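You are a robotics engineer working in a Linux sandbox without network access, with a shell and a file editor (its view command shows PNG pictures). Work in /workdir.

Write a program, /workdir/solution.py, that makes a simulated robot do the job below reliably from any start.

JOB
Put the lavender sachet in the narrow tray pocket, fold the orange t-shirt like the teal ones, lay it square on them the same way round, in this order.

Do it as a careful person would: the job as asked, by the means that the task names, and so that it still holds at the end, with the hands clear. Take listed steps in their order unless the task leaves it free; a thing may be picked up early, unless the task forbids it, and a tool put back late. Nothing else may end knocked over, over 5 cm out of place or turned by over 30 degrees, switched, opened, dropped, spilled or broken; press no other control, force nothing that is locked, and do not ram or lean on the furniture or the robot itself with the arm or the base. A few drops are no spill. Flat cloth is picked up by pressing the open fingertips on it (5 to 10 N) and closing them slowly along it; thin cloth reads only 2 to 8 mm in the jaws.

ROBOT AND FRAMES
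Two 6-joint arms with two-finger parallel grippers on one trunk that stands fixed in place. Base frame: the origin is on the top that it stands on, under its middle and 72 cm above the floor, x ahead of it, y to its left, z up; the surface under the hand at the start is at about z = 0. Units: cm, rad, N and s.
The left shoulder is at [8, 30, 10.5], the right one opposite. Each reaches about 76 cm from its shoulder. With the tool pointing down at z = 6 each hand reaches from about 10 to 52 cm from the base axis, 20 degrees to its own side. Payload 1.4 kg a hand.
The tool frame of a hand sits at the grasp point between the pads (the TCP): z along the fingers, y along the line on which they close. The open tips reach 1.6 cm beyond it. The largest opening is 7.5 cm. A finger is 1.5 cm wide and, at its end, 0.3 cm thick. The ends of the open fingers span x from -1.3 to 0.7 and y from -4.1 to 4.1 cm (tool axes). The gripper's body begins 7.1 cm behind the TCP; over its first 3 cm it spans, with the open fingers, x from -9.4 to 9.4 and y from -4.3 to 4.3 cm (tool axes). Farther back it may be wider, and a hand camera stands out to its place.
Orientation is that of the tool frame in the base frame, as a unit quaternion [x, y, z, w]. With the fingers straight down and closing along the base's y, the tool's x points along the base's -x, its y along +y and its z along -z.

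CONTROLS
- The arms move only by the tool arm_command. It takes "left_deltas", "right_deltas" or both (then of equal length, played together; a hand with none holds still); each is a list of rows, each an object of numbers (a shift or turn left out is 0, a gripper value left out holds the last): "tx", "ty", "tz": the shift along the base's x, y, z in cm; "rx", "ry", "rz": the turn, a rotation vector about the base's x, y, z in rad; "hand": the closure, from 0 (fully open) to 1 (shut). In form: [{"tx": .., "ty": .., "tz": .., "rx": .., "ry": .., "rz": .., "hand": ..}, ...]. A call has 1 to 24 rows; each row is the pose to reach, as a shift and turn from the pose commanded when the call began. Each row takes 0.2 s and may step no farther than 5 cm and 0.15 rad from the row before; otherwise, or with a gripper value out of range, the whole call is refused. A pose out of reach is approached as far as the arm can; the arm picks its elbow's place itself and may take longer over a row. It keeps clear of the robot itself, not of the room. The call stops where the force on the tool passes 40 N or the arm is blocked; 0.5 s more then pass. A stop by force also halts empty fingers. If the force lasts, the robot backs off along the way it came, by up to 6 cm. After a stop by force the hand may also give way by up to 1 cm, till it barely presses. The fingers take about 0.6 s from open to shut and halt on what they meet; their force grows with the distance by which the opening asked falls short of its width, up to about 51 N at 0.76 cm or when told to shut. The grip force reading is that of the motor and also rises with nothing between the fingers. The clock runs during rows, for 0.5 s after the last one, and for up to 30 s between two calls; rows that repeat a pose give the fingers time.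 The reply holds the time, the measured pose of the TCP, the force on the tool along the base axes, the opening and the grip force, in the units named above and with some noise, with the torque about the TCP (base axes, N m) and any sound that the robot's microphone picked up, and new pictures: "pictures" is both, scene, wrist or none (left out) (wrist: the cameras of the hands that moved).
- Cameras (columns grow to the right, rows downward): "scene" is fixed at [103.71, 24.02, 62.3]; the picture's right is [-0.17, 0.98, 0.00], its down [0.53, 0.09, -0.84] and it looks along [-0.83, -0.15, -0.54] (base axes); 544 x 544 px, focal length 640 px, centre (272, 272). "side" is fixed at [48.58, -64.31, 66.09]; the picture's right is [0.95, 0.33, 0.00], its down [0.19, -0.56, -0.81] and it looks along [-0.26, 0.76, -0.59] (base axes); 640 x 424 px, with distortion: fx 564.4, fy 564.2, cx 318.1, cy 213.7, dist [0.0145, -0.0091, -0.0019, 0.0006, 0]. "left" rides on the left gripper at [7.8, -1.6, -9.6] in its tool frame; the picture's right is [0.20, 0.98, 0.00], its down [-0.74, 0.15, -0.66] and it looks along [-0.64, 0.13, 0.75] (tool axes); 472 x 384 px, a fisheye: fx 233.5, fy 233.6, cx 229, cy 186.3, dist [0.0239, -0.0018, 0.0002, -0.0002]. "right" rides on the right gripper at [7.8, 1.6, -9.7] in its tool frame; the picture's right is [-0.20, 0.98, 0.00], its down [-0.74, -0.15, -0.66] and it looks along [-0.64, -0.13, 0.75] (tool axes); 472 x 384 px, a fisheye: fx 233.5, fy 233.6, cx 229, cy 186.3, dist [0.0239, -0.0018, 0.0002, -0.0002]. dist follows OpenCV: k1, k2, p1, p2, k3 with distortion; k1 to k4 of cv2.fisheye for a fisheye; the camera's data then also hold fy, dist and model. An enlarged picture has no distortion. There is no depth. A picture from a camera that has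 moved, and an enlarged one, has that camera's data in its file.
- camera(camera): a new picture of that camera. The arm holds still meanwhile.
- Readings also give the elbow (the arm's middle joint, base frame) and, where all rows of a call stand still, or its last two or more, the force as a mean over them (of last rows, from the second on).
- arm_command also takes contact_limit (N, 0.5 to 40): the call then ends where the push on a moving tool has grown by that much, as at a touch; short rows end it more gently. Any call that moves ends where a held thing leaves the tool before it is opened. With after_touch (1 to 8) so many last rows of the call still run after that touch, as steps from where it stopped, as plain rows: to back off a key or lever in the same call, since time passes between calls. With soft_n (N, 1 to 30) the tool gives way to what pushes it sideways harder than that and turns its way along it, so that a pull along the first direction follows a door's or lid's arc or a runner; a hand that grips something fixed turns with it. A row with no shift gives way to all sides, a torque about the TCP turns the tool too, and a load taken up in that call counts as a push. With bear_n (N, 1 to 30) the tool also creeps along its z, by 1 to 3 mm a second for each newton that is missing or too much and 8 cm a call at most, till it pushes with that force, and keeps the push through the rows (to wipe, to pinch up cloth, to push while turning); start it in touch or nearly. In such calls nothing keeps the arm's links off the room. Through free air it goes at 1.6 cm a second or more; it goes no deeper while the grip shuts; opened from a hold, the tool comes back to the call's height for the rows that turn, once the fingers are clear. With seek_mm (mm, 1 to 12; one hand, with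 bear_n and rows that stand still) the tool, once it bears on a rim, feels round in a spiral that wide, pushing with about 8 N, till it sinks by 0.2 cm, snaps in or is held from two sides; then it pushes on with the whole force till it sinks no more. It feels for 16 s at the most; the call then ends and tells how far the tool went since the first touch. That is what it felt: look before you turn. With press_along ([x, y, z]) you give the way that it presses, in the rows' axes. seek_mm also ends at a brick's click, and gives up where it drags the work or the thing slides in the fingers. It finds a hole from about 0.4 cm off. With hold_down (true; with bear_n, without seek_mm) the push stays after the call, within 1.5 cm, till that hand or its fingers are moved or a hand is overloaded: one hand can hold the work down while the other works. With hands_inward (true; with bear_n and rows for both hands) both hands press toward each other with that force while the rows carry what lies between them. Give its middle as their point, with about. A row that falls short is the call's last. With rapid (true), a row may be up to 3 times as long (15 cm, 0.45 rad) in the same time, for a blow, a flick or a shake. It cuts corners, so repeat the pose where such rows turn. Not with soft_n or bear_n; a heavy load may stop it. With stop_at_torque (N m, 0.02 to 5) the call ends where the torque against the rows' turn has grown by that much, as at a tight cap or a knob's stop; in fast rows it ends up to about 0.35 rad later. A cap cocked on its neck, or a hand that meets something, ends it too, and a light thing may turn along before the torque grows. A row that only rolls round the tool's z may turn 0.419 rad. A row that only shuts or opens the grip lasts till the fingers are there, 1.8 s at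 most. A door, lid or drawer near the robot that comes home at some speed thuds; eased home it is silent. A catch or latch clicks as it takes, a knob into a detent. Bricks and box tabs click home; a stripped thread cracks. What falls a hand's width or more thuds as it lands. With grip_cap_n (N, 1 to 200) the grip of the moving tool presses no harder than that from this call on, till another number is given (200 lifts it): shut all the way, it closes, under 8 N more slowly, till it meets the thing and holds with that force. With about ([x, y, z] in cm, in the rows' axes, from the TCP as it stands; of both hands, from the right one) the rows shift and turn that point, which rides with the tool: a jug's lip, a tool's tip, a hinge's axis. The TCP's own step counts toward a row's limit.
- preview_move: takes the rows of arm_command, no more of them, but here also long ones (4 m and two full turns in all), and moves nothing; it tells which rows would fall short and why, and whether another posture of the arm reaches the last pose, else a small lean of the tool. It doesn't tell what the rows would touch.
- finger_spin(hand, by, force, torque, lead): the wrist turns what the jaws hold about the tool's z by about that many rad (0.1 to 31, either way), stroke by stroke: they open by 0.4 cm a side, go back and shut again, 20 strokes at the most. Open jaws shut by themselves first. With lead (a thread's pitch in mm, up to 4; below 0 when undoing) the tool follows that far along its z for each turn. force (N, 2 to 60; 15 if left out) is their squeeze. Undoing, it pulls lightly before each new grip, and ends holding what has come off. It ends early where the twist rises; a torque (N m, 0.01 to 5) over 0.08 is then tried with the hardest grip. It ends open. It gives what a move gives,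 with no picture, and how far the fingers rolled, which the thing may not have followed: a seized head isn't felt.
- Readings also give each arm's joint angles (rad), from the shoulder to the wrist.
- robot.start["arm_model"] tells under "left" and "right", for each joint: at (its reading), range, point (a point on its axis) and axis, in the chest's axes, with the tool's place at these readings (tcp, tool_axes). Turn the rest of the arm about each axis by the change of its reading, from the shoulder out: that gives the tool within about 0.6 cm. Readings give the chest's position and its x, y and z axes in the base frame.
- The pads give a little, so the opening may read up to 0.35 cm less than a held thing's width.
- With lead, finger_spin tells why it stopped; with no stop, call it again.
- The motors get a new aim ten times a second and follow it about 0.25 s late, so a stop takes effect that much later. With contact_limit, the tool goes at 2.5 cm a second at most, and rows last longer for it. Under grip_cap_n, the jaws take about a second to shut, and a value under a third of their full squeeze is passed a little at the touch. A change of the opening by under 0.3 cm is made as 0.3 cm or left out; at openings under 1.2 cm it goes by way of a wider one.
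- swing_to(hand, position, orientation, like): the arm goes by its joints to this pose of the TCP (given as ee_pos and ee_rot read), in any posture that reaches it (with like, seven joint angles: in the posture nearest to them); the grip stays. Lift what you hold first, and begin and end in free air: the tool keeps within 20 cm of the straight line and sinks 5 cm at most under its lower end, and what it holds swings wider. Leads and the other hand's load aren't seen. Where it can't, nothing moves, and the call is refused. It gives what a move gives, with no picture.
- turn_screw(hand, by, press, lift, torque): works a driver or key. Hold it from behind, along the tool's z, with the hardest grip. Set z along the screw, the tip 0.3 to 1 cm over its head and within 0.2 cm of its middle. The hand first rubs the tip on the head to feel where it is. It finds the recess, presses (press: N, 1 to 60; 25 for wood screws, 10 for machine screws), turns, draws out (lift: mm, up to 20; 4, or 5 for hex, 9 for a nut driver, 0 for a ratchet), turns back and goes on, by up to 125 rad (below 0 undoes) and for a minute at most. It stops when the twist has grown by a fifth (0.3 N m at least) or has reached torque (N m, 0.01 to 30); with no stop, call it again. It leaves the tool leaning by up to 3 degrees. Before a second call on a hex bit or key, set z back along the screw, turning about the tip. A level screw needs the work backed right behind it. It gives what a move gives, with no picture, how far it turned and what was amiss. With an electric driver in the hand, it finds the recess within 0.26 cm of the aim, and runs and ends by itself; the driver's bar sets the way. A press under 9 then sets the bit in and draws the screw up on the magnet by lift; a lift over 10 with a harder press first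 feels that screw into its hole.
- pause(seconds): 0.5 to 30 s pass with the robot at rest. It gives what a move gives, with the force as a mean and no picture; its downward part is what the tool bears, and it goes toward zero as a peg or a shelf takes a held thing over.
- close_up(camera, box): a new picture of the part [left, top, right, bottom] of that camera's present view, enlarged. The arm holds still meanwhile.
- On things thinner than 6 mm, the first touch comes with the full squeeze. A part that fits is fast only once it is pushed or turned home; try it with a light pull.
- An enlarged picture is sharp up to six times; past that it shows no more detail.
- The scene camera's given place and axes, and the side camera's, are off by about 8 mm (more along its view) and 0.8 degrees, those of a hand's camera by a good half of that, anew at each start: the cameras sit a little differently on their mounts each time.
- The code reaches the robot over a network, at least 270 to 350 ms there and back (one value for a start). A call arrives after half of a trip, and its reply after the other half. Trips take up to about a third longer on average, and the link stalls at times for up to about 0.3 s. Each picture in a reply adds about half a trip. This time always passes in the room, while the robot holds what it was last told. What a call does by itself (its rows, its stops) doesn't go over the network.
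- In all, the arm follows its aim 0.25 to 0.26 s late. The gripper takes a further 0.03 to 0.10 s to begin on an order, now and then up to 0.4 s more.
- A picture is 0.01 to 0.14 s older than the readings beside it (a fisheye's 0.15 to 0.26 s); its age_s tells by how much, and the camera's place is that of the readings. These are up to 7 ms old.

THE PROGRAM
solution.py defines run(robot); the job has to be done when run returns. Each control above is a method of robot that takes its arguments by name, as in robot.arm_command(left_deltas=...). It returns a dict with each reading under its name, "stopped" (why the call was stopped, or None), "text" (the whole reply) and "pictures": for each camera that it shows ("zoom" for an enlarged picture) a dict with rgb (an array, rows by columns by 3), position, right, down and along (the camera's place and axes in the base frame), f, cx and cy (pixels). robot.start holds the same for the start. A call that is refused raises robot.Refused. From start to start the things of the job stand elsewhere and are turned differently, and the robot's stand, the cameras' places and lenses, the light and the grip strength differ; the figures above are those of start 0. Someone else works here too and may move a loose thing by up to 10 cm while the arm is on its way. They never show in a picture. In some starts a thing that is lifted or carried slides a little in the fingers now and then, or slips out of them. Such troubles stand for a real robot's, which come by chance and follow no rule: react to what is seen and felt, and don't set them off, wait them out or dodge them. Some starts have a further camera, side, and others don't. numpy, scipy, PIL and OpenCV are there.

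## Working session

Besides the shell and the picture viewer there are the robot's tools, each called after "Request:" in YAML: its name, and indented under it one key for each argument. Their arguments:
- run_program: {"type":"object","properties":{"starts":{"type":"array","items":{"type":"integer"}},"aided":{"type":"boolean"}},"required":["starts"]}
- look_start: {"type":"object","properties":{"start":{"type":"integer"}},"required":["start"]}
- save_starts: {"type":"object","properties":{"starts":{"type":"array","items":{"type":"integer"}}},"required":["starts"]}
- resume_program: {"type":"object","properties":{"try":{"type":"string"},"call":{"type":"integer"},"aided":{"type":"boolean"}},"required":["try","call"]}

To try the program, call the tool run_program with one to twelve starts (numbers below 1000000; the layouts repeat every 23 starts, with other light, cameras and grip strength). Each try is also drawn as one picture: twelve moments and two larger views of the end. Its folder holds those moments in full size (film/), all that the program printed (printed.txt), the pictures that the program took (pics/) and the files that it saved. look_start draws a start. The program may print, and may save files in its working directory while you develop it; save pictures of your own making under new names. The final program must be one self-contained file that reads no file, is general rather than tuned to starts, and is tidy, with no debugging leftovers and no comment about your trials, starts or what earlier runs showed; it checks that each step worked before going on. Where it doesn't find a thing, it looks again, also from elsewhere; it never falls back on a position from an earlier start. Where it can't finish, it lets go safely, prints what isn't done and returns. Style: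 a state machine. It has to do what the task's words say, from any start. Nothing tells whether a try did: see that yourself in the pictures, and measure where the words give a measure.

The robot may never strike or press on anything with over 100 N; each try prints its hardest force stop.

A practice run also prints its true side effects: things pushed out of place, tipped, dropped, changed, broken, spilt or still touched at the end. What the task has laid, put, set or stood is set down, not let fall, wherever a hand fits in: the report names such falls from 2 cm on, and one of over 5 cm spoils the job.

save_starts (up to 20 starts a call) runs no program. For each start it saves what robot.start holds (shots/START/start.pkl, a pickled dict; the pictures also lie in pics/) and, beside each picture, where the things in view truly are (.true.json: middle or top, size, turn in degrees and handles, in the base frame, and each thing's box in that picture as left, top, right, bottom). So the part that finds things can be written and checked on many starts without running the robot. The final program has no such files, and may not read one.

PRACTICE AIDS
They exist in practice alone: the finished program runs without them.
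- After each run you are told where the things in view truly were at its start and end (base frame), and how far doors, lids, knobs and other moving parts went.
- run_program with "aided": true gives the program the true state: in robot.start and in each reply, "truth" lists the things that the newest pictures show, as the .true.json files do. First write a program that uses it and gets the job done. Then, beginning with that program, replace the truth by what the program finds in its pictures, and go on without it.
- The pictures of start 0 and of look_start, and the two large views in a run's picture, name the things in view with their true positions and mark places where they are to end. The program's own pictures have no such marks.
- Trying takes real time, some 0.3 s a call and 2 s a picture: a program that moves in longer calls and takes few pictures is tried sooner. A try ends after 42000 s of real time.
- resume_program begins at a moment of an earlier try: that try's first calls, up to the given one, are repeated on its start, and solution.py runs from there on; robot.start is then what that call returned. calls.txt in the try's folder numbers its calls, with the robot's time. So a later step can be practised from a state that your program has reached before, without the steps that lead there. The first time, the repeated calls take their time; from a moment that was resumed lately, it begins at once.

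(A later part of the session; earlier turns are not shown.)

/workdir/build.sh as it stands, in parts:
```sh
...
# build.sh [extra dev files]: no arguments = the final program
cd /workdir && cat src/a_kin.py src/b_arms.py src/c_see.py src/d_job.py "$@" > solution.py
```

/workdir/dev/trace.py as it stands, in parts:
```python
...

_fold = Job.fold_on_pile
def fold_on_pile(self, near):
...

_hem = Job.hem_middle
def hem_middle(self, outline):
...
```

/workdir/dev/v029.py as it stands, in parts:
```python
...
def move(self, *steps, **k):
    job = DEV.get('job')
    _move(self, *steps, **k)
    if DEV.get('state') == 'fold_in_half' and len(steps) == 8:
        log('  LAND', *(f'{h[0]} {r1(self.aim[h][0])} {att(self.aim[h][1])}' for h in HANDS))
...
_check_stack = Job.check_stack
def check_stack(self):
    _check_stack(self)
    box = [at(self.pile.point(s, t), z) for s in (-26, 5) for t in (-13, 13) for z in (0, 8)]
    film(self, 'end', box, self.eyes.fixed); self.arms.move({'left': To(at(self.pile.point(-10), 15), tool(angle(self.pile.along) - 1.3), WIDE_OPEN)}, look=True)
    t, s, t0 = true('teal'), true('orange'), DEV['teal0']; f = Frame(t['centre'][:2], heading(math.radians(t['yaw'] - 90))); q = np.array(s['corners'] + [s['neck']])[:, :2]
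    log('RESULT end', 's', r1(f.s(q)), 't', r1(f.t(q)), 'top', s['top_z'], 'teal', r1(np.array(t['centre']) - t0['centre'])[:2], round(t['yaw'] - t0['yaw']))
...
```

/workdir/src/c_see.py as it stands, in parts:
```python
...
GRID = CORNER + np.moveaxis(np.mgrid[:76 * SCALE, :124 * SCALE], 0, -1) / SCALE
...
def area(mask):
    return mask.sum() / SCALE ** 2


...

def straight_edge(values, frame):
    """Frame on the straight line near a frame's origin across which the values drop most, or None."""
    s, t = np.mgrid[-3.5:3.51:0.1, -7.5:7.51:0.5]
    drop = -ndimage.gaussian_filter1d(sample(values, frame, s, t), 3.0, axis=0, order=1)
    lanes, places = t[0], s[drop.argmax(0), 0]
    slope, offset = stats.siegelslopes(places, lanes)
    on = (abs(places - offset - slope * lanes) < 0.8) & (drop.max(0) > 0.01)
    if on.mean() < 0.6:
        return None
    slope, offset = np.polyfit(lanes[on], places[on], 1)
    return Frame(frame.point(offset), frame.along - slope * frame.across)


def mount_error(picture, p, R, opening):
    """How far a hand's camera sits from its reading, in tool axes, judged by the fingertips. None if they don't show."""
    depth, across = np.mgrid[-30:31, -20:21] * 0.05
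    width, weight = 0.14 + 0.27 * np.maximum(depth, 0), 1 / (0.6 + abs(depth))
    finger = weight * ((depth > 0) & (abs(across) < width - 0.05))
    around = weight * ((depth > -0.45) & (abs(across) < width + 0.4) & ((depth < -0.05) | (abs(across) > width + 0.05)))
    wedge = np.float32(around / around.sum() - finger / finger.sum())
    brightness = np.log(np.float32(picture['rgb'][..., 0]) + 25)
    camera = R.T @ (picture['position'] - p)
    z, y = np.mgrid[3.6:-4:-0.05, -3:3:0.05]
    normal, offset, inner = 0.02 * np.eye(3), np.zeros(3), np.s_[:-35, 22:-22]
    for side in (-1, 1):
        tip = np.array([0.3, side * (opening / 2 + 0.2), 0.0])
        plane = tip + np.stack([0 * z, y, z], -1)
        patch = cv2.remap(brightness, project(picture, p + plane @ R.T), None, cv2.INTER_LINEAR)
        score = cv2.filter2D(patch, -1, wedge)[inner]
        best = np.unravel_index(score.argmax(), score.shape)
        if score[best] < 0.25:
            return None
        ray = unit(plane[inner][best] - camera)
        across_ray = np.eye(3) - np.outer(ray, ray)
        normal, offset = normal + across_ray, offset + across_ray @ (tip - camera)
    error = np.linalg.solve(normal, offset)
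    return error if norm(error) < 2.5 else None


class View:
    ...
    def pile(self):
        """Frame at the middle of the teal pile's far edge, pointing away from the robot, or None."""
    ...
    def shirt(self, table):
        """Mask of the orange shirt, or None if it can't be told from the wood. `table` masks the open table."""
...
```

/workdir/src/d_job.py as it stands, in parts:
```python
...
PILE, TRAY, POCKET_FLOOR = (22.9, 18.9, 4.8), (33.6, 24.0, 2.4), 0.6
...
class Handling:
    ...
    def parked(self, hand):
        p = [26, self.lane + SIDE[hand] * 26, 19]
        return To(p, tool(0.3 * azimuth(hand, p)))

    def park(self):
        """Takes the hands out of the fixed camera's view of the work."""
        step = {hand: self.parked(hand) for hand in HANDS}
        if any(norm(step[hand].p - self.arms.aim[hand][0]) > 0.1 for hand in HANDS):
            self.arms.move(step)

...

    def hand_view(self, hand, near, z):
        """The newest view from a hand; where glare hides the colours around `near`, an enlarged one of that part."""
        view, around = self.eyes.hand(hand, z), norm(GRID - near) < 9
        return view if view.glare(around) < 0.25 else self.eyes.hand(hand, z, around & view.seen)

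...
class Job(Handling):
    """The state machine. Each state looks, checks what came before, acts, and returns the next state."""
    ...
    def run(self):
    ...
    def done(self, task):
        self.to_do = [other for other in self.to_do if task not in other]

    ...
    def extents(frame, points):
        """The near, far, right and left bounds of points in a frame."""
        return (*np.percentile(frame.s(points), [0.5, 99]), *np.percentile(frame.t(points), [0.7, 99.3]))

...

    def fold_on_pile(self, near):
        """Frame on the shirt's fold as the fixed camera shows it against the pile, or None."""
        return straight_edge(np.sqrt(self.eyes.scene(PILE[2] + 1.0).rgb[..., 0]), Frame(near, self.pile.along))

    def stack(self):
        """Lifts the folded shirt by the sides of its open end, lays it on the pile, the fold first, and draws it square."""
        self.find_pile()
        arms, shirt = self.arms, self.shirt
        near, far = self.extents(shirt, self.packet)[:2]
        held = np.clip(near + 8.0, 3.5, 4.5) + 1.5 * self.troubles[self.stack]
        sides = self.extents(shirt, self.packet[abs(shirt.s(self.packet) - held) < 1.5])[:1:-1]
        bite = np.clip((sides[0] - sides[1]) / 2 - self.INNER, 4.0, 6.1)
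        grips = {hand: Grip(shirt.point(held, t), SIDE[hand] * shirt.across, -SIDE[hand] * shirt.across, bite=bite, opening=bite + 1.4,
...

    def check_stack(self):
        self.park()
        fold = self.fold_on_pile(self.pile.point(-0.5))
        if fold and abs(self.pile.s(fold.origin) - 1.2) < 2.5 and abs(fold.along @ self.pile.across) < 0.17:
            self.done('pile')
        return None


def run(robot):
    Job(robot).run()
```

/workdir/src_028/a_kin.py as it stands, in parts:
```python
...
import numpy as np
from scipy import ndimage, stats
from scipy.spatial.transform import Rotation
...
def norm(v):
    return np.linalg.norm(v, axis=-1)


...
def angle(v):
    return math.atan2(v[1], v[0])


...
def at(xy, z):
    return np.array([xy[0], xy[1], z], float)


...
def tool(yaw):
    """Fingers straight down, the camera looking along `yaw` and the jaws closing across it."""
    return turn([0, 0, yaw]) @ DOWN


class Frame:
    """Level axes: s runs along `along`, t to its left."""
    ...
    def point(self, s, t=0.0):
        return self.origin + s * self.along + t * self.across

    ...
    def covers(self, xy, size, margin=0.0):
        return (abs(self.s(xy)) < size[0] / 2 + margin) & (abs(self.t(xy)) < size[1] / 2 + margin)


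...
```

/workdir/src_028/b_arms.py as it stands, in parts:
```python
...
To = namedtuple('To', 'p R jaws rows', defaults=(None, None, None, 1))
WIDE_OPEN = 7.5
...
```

View /tmp/a.png

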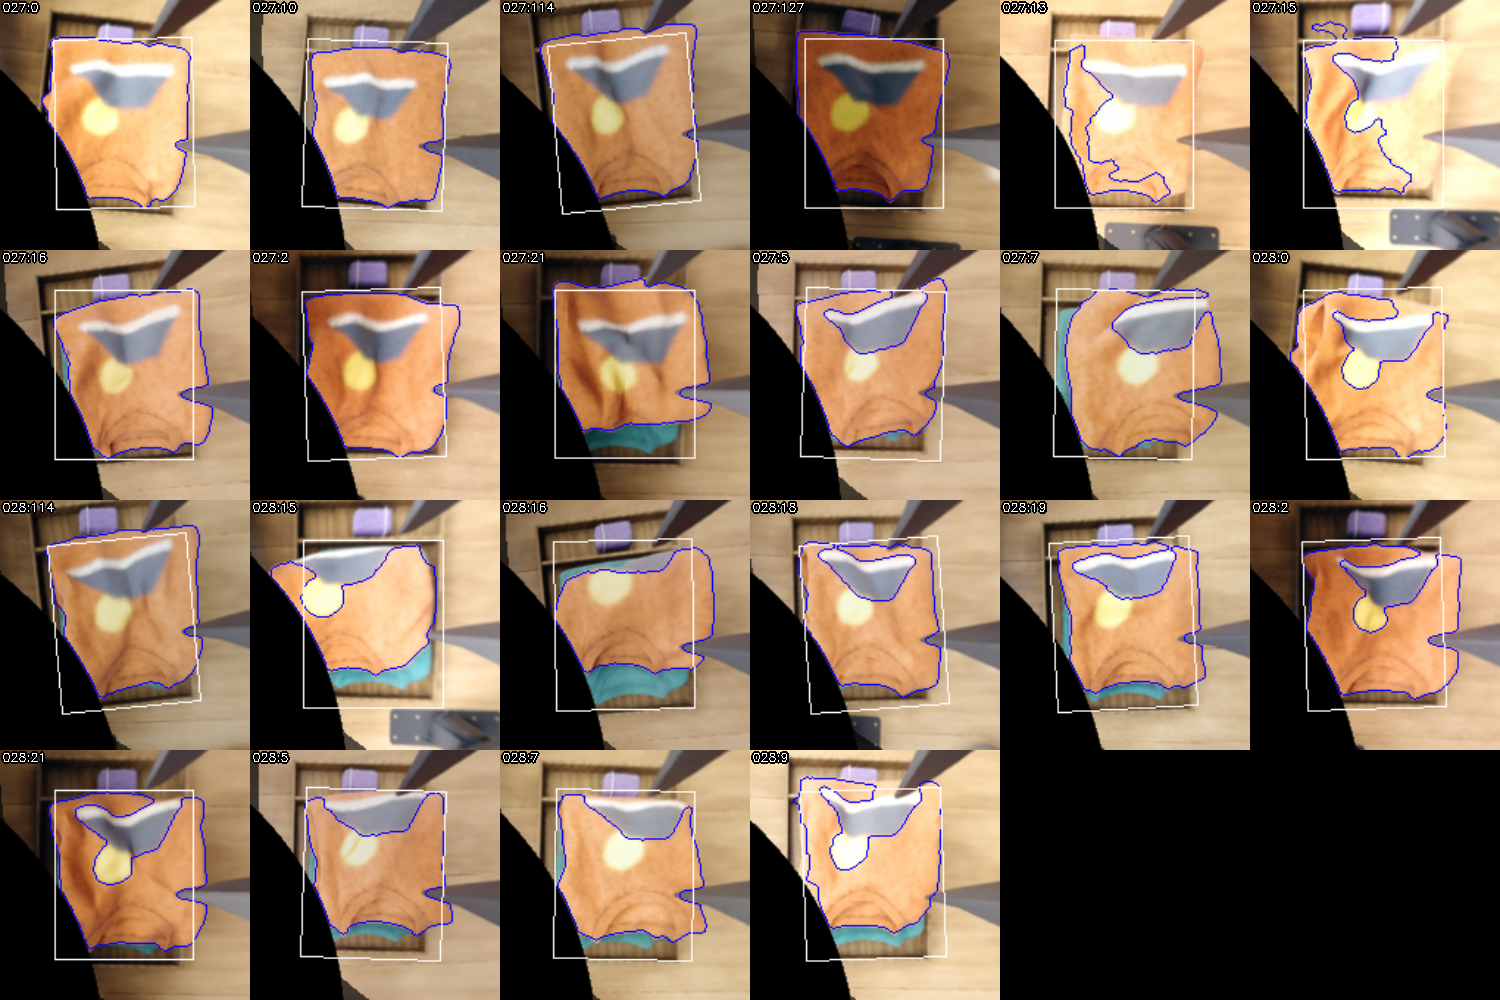

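```bash
cd /workdir && python - <<'E'
def sub(f,a,b,c=1):
    s=open(f).read(); assert s.count(a)>=1,(f,a); open(f,'w').write(s.replace(a,b,c))
def cut(f,a,b,new=''):
    s=open(f).read(); i=s.index(a); j=s.index(b,i); open(f,'w').write(s[:i]+new+s[j:])
C='src/c_see.py'; D='src/d_job.py'
cut(C,'def straight_edge','def mount_error')
sub('src/a_kin.py','import ndimage, stats','import ndimage')
cut(D,'    def fold_on_pile','    def stack(')
cut(D,'    def check_stack','\n\ndef run(robot)','''    def check_stack(self):
        """Looks down on the pile and compares the shirt's edges with the pile's."""
        middle = Frame(self.pile.point(-PILE[0] / 2), self.pile.along)
        self.arms.move({'left': To(at(middle.point(0.5, -4), 15), tool(angle(middle.along) - 1.3), WIDE_OPEN), 'right': self.parked('right')},
                       look=True)
        cloth = self.hand_view('left', middle.origin, PILE[2] + 1.4, radius=15).shirt(self.table | middle.covers(GRID, PILE, 2.0))
        if cloth is not None and area(cloth) > 200:
            off = np.subtract(self.extents(middle, GRID[cloth]), np.outer(PILE[:2], [-0.5, 0.5]).ravel())
            if abs(off).max() < 3.0:
                self.done('pile')
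        return None
''')
sub(D,"def hand_view(self, hand, near, z):","def hand_view(self, hand, near, z, radius=9):")
sub(D,"norm(GRID - near) < 9\n","norm(GRID - near) < radius\n")
cut('dev/trace.py','_fold = Job.fold_on_pile','_hem = Job.hem_middle')
sub('dev/v029.py',"; self.arms.move({'left': To(at(self.pile.point(-10), 15), tool(angle(self.pile.along) - 1.3), WIDE_OPEN)}, look=True)","")
sub('dev/v029.py',"    _check_stack(self)\n","    _check_stack(self); self.park()\n")
E
cat dev/v029.py; ./build.sh dev/trace.py dev/v029.py && OMP_NUM_THREADS=1 timeout 550 python dev/mock2.py 2>&1 | tail -30 | tr '\n' ';'; cp -r src src_029
```

```text
ORDER = [0, 1, 19, 9, 7, 21, 5, 2, 18, 13, 11, 12]
def variants(job, n):
    v = ORDER.index(n) if n in ORDER else n
    job.ARC = (9.0, 11.0)[v % 2]
    z = (1.9, 1.9, 2.5, 2.5)[v % 4]
    job.PARTS = (job.PARTS[0]._replace(z=z), job.PARTS[1]._replace(z=z + 0.1))
    log('VARIANT arc', job.ARC, 'z', z)
_move = Arms.move
def move(self, *steps, **k):
    job = DEV.get('job')
    _move(self, *steps, **k)
    if DEV.get('state') == 'fold_in_half' and len(steps) == 8:
        log('  LAND', *(f'{h[0]} {r1(self.aim[h][0])} {att(self.aim[h][1])}' for h in HANDS))
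Arms.move = move

_check_fold = Job.check_fold
def check_fold(self):
    state = _check_fold(self)
    if state == self.stack:
        DEV['tag'] = 'top'; self.arms.move({'left': To(at(self.shirt.point(9), 15), tool(angle(self.shirt.along) - 1.3), WIDE_OPEN)}, look=True); DEV['tag'] = None
    return state
Job.check_fold = check_fold

_check_stack = Job.check_stack
def check_stack(self):
    _check_stack(self); self.park()
    box = [at(self.pile.point(s, t), z) for s in (-26, 5) for t in (-13, 13) for z in (0, 8)]
    film(self, 'end', box, self.eyes.fixed)
    t, s, t0 = true('teal'), true('orange'), DEV['teal0']; f = Frame(t['centre'][:2], heading(math.radians(t['yaw'] - 90))); q = np.array(s['corners'] + [s['neck']])[:, :2]
    log('RESULT end', 's', r1(f.s(q)), 't', r1(f.t(q)), 'top', s['top_z'], 'teal', r1(np.array(t['centre']) - t0['centre'])[:2], round(t['yaw'] - t0['yaw']))
Job.check_stack = check_stack
DEV['retrace'] = ('check_stack', 'check_fold')
LIMIT = 330
0 sim 213 cpu 11 piled {} Done.;1 sim 213 cpu 11 piled {} Done.;2 sim 215 cpu 12 piled {} Done.;3 sim 214 cpu 9 piled {} Done.;4 sim 216 cpu 12 piled {} Done.;5 sim 213 cpu 10 piled {} Done.;6 sim 217 cpu 12 piled {} Done.;7 sim 217 cpu 11 piled {} Done.;8 sim 216 cpu 9 piled {} Done.;9 sim 215 cpu 12 piled {} Done.;10 sim 214 cpu 11 piled {} Done.;11 sim 213 cpu 9 piled {} Done.;12 sim 215 cpu 11 piled {} Done.;13 sim 217 cpu 9 piled {} Done.;14 sim 215 cpu 9 piled {} Done.;15 sim 220 cpu 12 piled {} Done.;16 sim 214 cpu 10 piled {} Done.;17 sim 217 cpu 11 piled {} Done.;18 sim 213 cpu 11 piled {} Done.;19 sim 216 cpu 12 piled {} Done.;20 sim 214 cpu 12 piled {} Done.;21 sim 220 cpu 11 piled {} Done.;22 sim 213 cpu 11 piled {} Done.;
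```

Request:
run_program:
  starts: [0,1,19,9,7,21,5,2,18,13,11,12]
  aided: true

```text
start 0: the program ran to its end; ended at 263 s after 97 calls; force stops 0; side effects: none; picture: runs/029_start0/film.png
truly, at the start (base frame, cm): lavender sachet middle [51.0, 12.0, 1.1], turned 100.0 degrees; narrow tray pocket top [47.3, 30.2, 0.6], turned 91.0 degrees; orange t-shirt middle [28.8, -18.3, 3.2], its own corners (two of the hem, then the upper outer ends) [[36.7, -18.8, 0.1], [29.4, -18.7, 0.1], [25.1, -7.9, 0.1], [33.3, -26.6, 0.1]], the middle of its top edge [20.7, -15.1, 0.5], 21% lying open; folded teal t-shirt middle [30.9, 29.8, 3.7], turned 91.0 degrees; laundry tray middle [34.1, 30.0, 1.2], turned 91.0 degrees; folded teal t-shirt middle [30.6, 30.1, 1.6], turned 90.0 degrees
truly, at the end (base frame, cm): lavender sachet middle [47.0, 30.5, 1.7], turned 85.0 degrees; narrow tray pocket top [47.3, 30.2, 0.6], turned 91.0 degrees; orange t-shirt middle [33.6, 29.5, 6.7], its own corners (two of the hem, then the upper outer ends) [[23.8, 25.7, 6.1], [34.7, 23.8, 4.9], [36.1, 34.2, 6.7], [35.3, 24.1, 7.7]], the middle of its top edge [21.0, 28.4, 4.9], 26% lying open; folded teal t-shirt middle [30.9, 29.8, 3.7], turned 91.0 degrees; folded teal t-shirt middle [30.6, 30.1, 1.6], turned 90.0 degrees; laundry tray middle [34.1, 30.0, 1.2], turned 91.0 degrees
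Done.

start 1: the program ran to its end; ended at 240 s after 91 calls; force stops 0; side effects: none; picture: runs/029_start1/film.png
truly, at the start (base frame, cm): lavender sachet middle [50.2, 17.1, 1.1], turned 96.0 degrees; narrow tray pocket top [44.6, 34.4, 0.6], turned 84.0 degrees; orange t-shirt middle [34.2, -14.9, 3.2], its own corners (two of the hem, then the upper outer ends) [[42.0, -13.5, 0.1], [34.9, -15.1, 0.1], [28.2, -5.6, 0.1], [40.5, -21.9, 0.1]], the middle of its top edge [25.6, -13.6, 0.5], 21% lying open; laundry tray middle [31.4, 35.8, 1.2], turned 84.0 degrees; folded teal t-shirt middle [28.3, 35.9, 3.7], turned 84.0 degrees; folded teal t-shirt middle [28.2, 36.8, 1.6], turned 83.0 degrees; bulb guard middle [35.7, -28.3, -32.5], turned 90.0 degrees
truly, at the end (base frame, cm): lavender sachet middle [44.0, 33.5, 1.7], turned 83.0 degrees; narrow tray pocket top [44.6, 34.4, 0.6], turned 84.0 degrees; orange t-shirt middle [30.1, 36.4, 6.5], its own corners (two of the hem, then the upper outer ends) [[20.0, 34.0, 5.8], [21.9, 37.5, 5.8], [34.3, 43.3, 6.1], [34.5, 30.5, 5.6]], the middle of its top edge [18.8, 37.6, 4.9], 24% lying open; folded teal t-shirt middle [28.3, 35.9, 3.7], turned 84.0 degrees; folded teal t-shirt middle [28.1, 36.8, 1.6], turned 83.0 degrees; laundry tray middle [31.4, 35.8, 1.2], turned 84.0 degrees
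Done.

start 19: the program ran to its end; ended at 251 s after 92 calls; force stops 0; side effects: none; picture: runs/029_start19/film.png
truly, at the start (base frame, cm): lavender sachet middle [52.1, 20.6, 1.1], turned 96.0 degrees; narrow tray pocket top [47.1, 41.6, 0.6], turned 92.0 degrees; orange t-shirt middle [38.6, -5.7, 3.2], its own corners (two of the hem, then the upper outer ends) [[46.0, -2.8, 0.1], [39.4, -5.8, 0.1], [30.8, 2.1, 0.1], [46.2, -11.3, 0.1]], the middle of its top edge [29.9, -6.2, 0.5], 20% lying open; folded teal t-shirt middle [30.7, 40.7, 3.7], turned 93.0 degrees; laundry tray middle [33.8, 41.1, 1.2], turned 92.0 degrees; folded teal t-shirt middle [30.2, 40.9, 1.6], turned 92.0 degrees
truly, at the end (base frame, cm): lavender sachet middle [47.0, 40.7, 1.7], turned 93.0 degrees; narrow tray pocket top [47.1, 41.6, 0.6], turned 92.0 degrees; orange t-shirt middle [32.3, 39.9, 6.4], its own corners (two of the hem, then the upper outer ends) [[24.0, 35.8, 6.0], [24.4, 40.4, 6.1], [33.1, 45.4, 7.5], [35.9, 38.7, 5.3]], the middle of its top edge [21.4, 37.8, 4.9], 25% lying open; folded teal t-shirt middle [30.5, 40.6, 3.7], turned 94.0 degrees; folded teal t-shirt middle [30.2, 40.9, 1.6], turned 92.0 degrees; laundry tray middle [33.8, 41.1, 1.2], turned 92.0 degrees
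Done.

start 9: the program ran to its end; ended at 201 s after 75 calls; force stops 0; side effects: none; picture: runs/029_start9/film.png
truly, at the start (base frame, cm): lavender sachet middle [50.7, 0.3, 1.1], turned 107.0 degrees; narrow tray pocket top [47.2, 19.0, 0.6], turned 90.0 degrees; orange t-shirt middle [28.9, -26.2, 3.2], its own corners (two of the hem, then the upper outer ends) [[36.6, -27.9, 0.1], [29.4, -26.7, 0.1], [26.8, -15.4, 0.1], [32.1, -35.1, 0.1]], the middle of its top edge [21.4, -21.8, 0.5], 21% lying open; folded teal t-shirt middle [30.9, 18.8, 3.7], turned 90.0 degrees; laundry tray middle [34.0, 19.0, 1.2], turned 90.0 degrees; folded teal t-shirt middle [30.6, 19.2, 1.6], turned 89.0 degrees
truly, at the end (base frame, cm): lavender sachet middle [46.8, 18.8, 1.7], turned 86.0 degrees; narrow tray pocket top [47.2, 19.0, 0.6], turned 90.0 degrees; orange t-shirt middle [22.9, -13.6, 1.8], its own corners (two of the hem, then the upper outer ends) [[15.5, -15.9, 1.6], [16.3, -11.2, 0.6], [24.1, -12.1, 1.4], [27.9, -20.1, 2.1]], the middle of its top edge [10.6, -14.0, 0.2], 27% lying open; folded teal t-shirt middle [30.8, 18.8, 3.7], turned 90.0 degrees; folded teal t-shirt middle [30.6, 19.2, 1.6], turned 89.0 degrees; laundry tray middle [34.0, 19.0, 1.2], turned 90.0 degrees
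check_fold: the right hand cannot reach [ 16.  -23.2  12.8]
letting go: the right hand cannot reach [ 16.  -23.2  12.8]
check_fold: the right hand cannot reach [ 16.  -23.2  12.8]
letting go: the right hand cannot reach [ 16.  -23.2  12.8]
check_fold: the right hand cannot reach [ 16.  -23.2  12.8]
letting go: the right hand cannot reach [ 16.  -23.2  12.8]
check_fold: the right hand cannot reach [ 16.  -23.2  12.8]
letting go: the right hand cannot reach [ 16.  -23.2  12.8]
letting go: the right hand cannot reach [ 16.  -23.2  12.8]
Not done: fold the t-shirt; lay it on the pile

start 7: the program ran to its end; ended at 261 s after 99 calls; force stops 0; side effects: none; picture: runs/029_start7/film.png
truly, at the start (base frame, cm): lavender sachet middle [48.4, 1.8, 1.1], turned 126.0 degrees; narrow tray pocket top [47.5, 20.7, 0.6], turned 89.0 degrees; orange t-shirt middle [31.1, -24.9, 3.2], its own corners (two of the hem, then the upper outer ends) [[38.8, -22.9, 0.1], [31.8, -25.1, 0.1], [24.3, -16.2, 0.1], [38.0, -31.3, 0.1]], the middle of its top edge [22.4, -24.3, 0.5], 20% lying open; folded teal t-shirt middle [31.2, 20.8, 3.7], turned 89.0 degrees; laundry tray middle [34.3, 20.9, 1.2], turned 89.0 degrees; folded teal t-shirt middle [30.9, 21.3, 1.6], turned 88.0 degrees
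truly, at the end (base frame, cm): lavender sachet middle [47.2, 19.6, 1.7], turned 86.0 degrees; narrow tray pocket top [47.5, 20.8, 0.6], turned 89.0 degrees; orange t-shirt middle [37.5, -1.9, 1.9], its own corners (two of the hem, then the upper outer ends) [[26.5, -6.2, 0.6], [31.1, 6.6, 1.0], [41.7, 3.4, 1.7], [42.2, -7.9, 2.0]], the middle of its top edge [27.6, -2.5, 0.7], 22% lying open; folded teal t-shirt middle [31.1, 20.8, 3.7], turned 90.0 degrees; laundry tray middle [34.2, 21.0, 1.2], turned 89.0 degrees; folded teal t-shirt middle [30.9, 21.3, 1.6], turned 89.0 degrees
stack: the controller broke the call off; the robot may have moved
crash index -1 is out of bounds for axis 0 with size 0

start 21: the program ran to its end; ended at 282 s after 106 calls; force stops 0; side effects: none; picture: runs/029_start21/film.png
truly, at the start (base frame, cm): lavender sachet middle [48.2, -0.9, 1.1], turned 100.0 degrees; narrow tray pocket top [47.3, 19.0, 0.6], turned 90.0 degrees; orange t-shirt middle [29.0, -26.8, 3.2], its own corners (two of the hem, then the upper outer ends) [[36.7, -25.0, 0.1], [29.7, -27.0, 0.1], [22.4, -17.9, 0.1], [35.7, -33.4, 0.1]], the middle of its top edge [20.3, -25.9, 0.5], 21% lying open; folded teal t-shirt middle [30.9, 18.8, 3.7], turned 90.0 degrees; laundry tray middle [34.0, 19.0, 1.2], turned 90.0 degrees; folded teal t-shirt middle [30.6, 19.2, 1.6], turned 89.0 degrees
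truly, at the end (base frame, cm): lavender sachet middle [47.3, 17.7, 1.7], turned 90.0 degrees; narrow tray pocket top [47.2, 19.0, 0.6], turned 90.0 degrees; orange t-shirt middle [39.4, -7.0, 1.7], its own corners (two of the hem, then the upper outer ends) [[31.3, -11.1, 0.5], [33.4, -2.9, 1.0], [39.0, -1.5, 1.2], [41.6, -13.6, 1.6]], the middle of its top edge [27.1, -7.9, 0.2], 29% lying open; folded teal t-shirt middle [30.9, 18.8, 3.7], turned 90.0 degrees; laundry tray middle [34.0, 19.0, 1.2], turned 90.0 degrees; folded teal t-shirt middle [30.6, 19.2, 1.6], turned 89.0 degrees
stack: the controller broke the call off; the robot may have moved
crash index -1 is out of bounds for axis 0 with size 0

start 5: the program ran to its end; ended at 249 s after 89 calls; force stops 0; side effects: none; picture: runs/029_start5/film.png
truly, at the start (base frame, cm): lavender sachet middle [53.4, 8.0, 1.1], turned 92.0 degrees; narrow tray pocket top [49.7, 25.5, 0.6], turned 87.0 degrees; orange t-shirt middle [36.6, -24.0, 3.2], its own corners (two of the hem, then the upper outer ends) [[44.5, -24.0, 0.1], [37.2, -24.4, 0.1], [32.1, -13.9, 0.1], [41.7, -32.0, 0.1]], the middle of its top edge [28.3, -21.3, 0.5], 21% lying open; folded teal t-shirt middle [33.4, 26.1, 3.7], turned 88.0 degrees; laundry tray middle [36.5, 26.2, 1.2], turned 87.0 degrees; folded teal t-shirt middle [33.2, 26.7, 1.6], turned 87.0 degrees
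truly, at the end (base frame, cm): lavender sachet middle [49.6, 25.6, 1.7], turned 88.0 degrees; narrow tray pocket top [49.8, 25.5, 0.6], turned 87.0 degrees; orange t-shirt middle [35.0, 26.5, 6.3], its own corners (two of the hem, then the upper outer ends) [[25.3, 22.6, 5.6], [26.0, 29.1, 6.2], [35.7, 33.3, 6.2], [39.3, 21.2, 5.6]], the middle of its top edge [24.0, 26.1, 4.9], 24% lying open; folded teal t-shirt middle [33.4, 26.1, 3.7], turned 88.0 degrees; folded teal t-shirt middle [33.2, 26.7, 1.6], turned 87.0 degrees; laundry tray middle [36.5, 26.2, 1.2], turned 87.0 degrees
Done.

start 2: the program ran to its end; ended at 258 s after 92 calls; force stops 0; side effects: none; picture: runs/029_start2/film.png
truly, at the start (base frame, cm): lavender sachet middle [51.3, 0.7, 1.1], turned 85.0 degrees; narrow tray pocket top [47.5, 21.4, 0.6], turned 92.0 degrees; orange t-shirt middle [36.3, -31.3, 3.2], its own corners (two of the hem, then the upper outer ends) [[44.1, -29.8, 0.1], [37.0, -31.5, 0.1], [30.1, -22.1, 0.1], [42.8, -38.2, 0.1]], the middle of its top edge [27.7, -30.1, 0.5], 20% lying open; folded teal t-shirt middle [31.2, 20.6, 3.7], turned 92.0 degrees; laundry tray middle [34.3, 20.9, 1.2], turned 92.0 degrees; folded teal t-shirt middle [30.7, 20.9, 1.6], turned 91.0 degrees
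truly, at the end (base frame, cm): lavender sachet middle [47.3, 21.3, 1.7], turned 89.0 degrees; narrow tray pocket top [47.5, 21.3, 0.6], turned 92.0 degrees; orange t-shirt middle [32.4, 20.4, 6.5], its own corners (two of the hem, then the upper outer ends) [[24.6, 16.3, 5.4], [25.5, 20.9, 6.1], [31.7, 21.2, 7.2], [37.0, 16.7, 5.2]], the middle of its top edge [20.8, 20.4, 5.0], 25% lying open; folded teal t-shirt middle [31.1, 20.6, 3.7], turned 92.0 degrees; folded teal t-shirt middle [30.6, 20.9, 1.6], turned 91.0 degrees; laundry tray middle [34.3, 20.9, 1.2], turned 92.0 degrees
Done.

start 18: the program ran to its end; ended at 258 s after 90 calls; force stops 0; side effects: none; picture: runs/029_start18/film.png
truly, at the start (base frame, cm): lavender sachet middle [45.3, 6.3, 1.1], turned 111.0 degrees; narrow tray pocket top [42.7, 26.2, 0.6], turned 94.0 degrees; orange t-shirt middle [27.0, -21.6, 3.2], its own corners (two of the hem, then the upper outer ends) [[34.8, -20.1, 0.1], [27.7, -21.8, 0.1], [20.9, -12.4, 0.1], [33.4, -28.5, 0.1]], the middle of its top edge [18.4, -20.3, 0.5], 21% lying open; laundry tray middle [29.5, 25.4, 1.2], turned 94.0 degrees; folded teal t-shirt middle [26.4, 25.0, 3.7], turned 94.0 degrees; folded teal t-shirt middle [25.9, 25.1, 1.6], turned 93.0 degrees
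truly, at the end (base frame, cm): lavender sachet middle [42.6, 26.5, 1.7], turned 92.0 degrees; narrow tray pocket top [42.7, 26.2, 0.6], turned 94.0 degrees; orange t-shirt middle [28.1, 24.2, 6.4], its own corners (two of the hem, then the upper outer ends) [[18.0, 20.9, 5.3], [20.7, 27.1, 5.5], [31.1, 26.5, 6.0], [31.2, 20.2, 6.9]], the middle of its top edge [17.3, 22.9, 5.7], 26% lying open; folded teal t-shirt middle [26.3, 25.0, 3.7], turned 94.0 degrees; folded teal t-shirt middle [25.9, 25.1, 1.6], turned 93.0 degrees; laundry tray middle [29.5, 25.4, 1.2], turned 94.0 degrees
fold_in_half: stopped in row 6 (right hand): the arm was blocked (arm near the robot's body); the commanded pose is now the measured one
Done.

start 13: the program ran to its end; ended at 262 s after 104 calls; force stops 0; side effects: none; picture: runs/029_start13/film.png
truly, at the start (base frame, cm): lavender sachet middle [45.9, 20.6, 1.1], turned 111.0 degrees; narrow tray pocket top [42.3, 39.0, 0.6], turned 90.0 degrees; orange t-shirt middle [35.0, -5.0, 3.2], its own corners (two of the hem, then the upper outer ends) [[42.7, -2.9, 0.1], [35.7, -5.2, 0.1], [28.2, 3.7, 0.1], [41.9, -11.4, 0.1]], the middle of its top edge [26.3, -4.4, 0.5], 20% lying open; laundry tray middle [29.0, 39.0, 1.2], turned 90.0 degrees; folded teal t-shirt middle [25.9, 38.8, 3.7], turned 90.0 degrees; folded teal t-shirt middle [25.6, 39.2, 1.6], turned 89.0 degrees
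truly, at the end (base frame, cm): lavender sachet middle [42.1, 38.9, 1.7], turned 88.0 degrees; narrow tray pocket top [42.2, 39.0, 0.6], turned 90.0 degrees; orange t-shirt middle [28.0, 38.1, 6.4], its own corners (two of the hem, then the upper outer ends) [[18.5, 34.7, 6.1], [19.3, 40.9, 6.2], [31.8, 44.4, 5.6], [31.4, 35.2, 5.3]], the middle of its top edge [17.0, 37.4, 5.0], 25% lying open; folded teal t-shirt middle [25.7, 38.9, 3.7], turned 92.0 degrees; folded teal t-shirt middle [25.6, 39.2, 1.6], turned 89.0 degrees; laundry tray middle [29.0, 39.0, 1.2], turned 90.0 degrees
Done.

start 11: the program ran to its end; ended at 244 s after 91 calls; force stops 0; side effects: none; picture: runs/029_start11/film.png
truly, at the start (base frame, cm): lavender sachet middle [51.2, 10.9, 1.1], turned 106.0 degrees; narrow tray pocket top [45.9, 29.4, 0.6], turned 89.0 degrees; orange t-shirt middle [39.3, -13.7, 3.2], its own corners (two of the hem, then the upper outer ends) [[47.2, -13.0, 0.1], [40.0, -14.1, 0.1], [34.0, -4.1, 0.1], [45.2, -21.2, 0.1]], the middle of its top edge [30.9, -11.8, 0.5], 20% lying open; folded teal t-shirt middle [29.5, 29.5, 3.7], turned 89.0 degrees; laundry tray middle [32.7, 29.7, 1.2], turned 89.0 degrees; folded teal t-shirt middle [29.3, 30.0, 1.6], turned 88.0 degrees
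truly, at the end (base frame, cm): lavender sachet middle [45.8, 29.9, 1.7], turned 87.0 degrees; narrow tray pocket top [45.9, 29.4, 0.6], turned 89.0 degrees; orange t-shirt middle [31.6, 29.4, 6.5], its own corners (two of the hem, then the upper outer ends) [[22.2, 27.3, 5.0], [23.5, 31.8, 5.2], [34.4, 34.6, 5.6], [38.1, 25.4, 6.1]], the middle of its top edge [21.4, 29.5, 4.9], 23% lying open; folded teal t-shirt middle [29.5, 29.5, 3.7], turned 89.0 degrees; folded teal t-shirt middle [29.3, 30.0, 1.6], turned 88.0 degrees; laundry tray middle [32.7, 29.7, 1.2], turned 89.0 degrees
Not done: lay it on the pile

start 12: the program ran to its end; ended at 235 s after 89 calls; force stops 0; side effects: none; picture: runs/029_start12/film.png
truly, at the start (base frame, cm): lavender sachet middle [52.0, 20.3, 1.1], turned 111.0 degrees; narrow tray pocket top [45.1, 40.8, 0.6], turned 90.0 degrees; orange t-shirt middle [38.5, -10.6, 3.2], its own corners (two of the hem, then the upper outer ends) [[46.1, -12.9, 0.1], [39.0, -11.1, 0.1], [37.3, 0.4, 0.1], [40.9, -19.7, 0.1]], the middle of its top edge [31.4, -5.5, 0.5], 20% lying open; laundry tray middle [31.9, 40.8, 1.2], turned 90.0 degrees; folded teal t-shirt middle [28.7, 40.6, 3.7], turned 90.0 degrees; folded teal t-shirt middle [28.5, 41.0, 1.6], turned 89.0 degrees
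truly, at the end (base frame, cm): lavender sachet middle [45.5, 41.5, 1.7], turned -94.0 degrees; narrow tray pocket top [45.1, 40.8, 0.6], turned 90.0 degrees; orange t-shirt middle [30.4, 41.2, 6.5], its own corners (two of the hem, then the upper outer ends) [[22.2, 37.2, 5.1], [23.3, 44.5, 5.3], [32.8, 46.3, 6.6], [33.6, 36.5, 5.6]], the middle of its top edge [19.6, 40.8, 4.9], 25% lying open; folded teal t-shirt middle [28.7, 40.6, 3.7], turned 90.0 degrees; folded teal t-shirt middle [28.5, 41.0, 1.6], turned 89.0 degrees; laundry tray middle [31.9, 40.8, 1.2], turned 90.0 degrees
Done.
```

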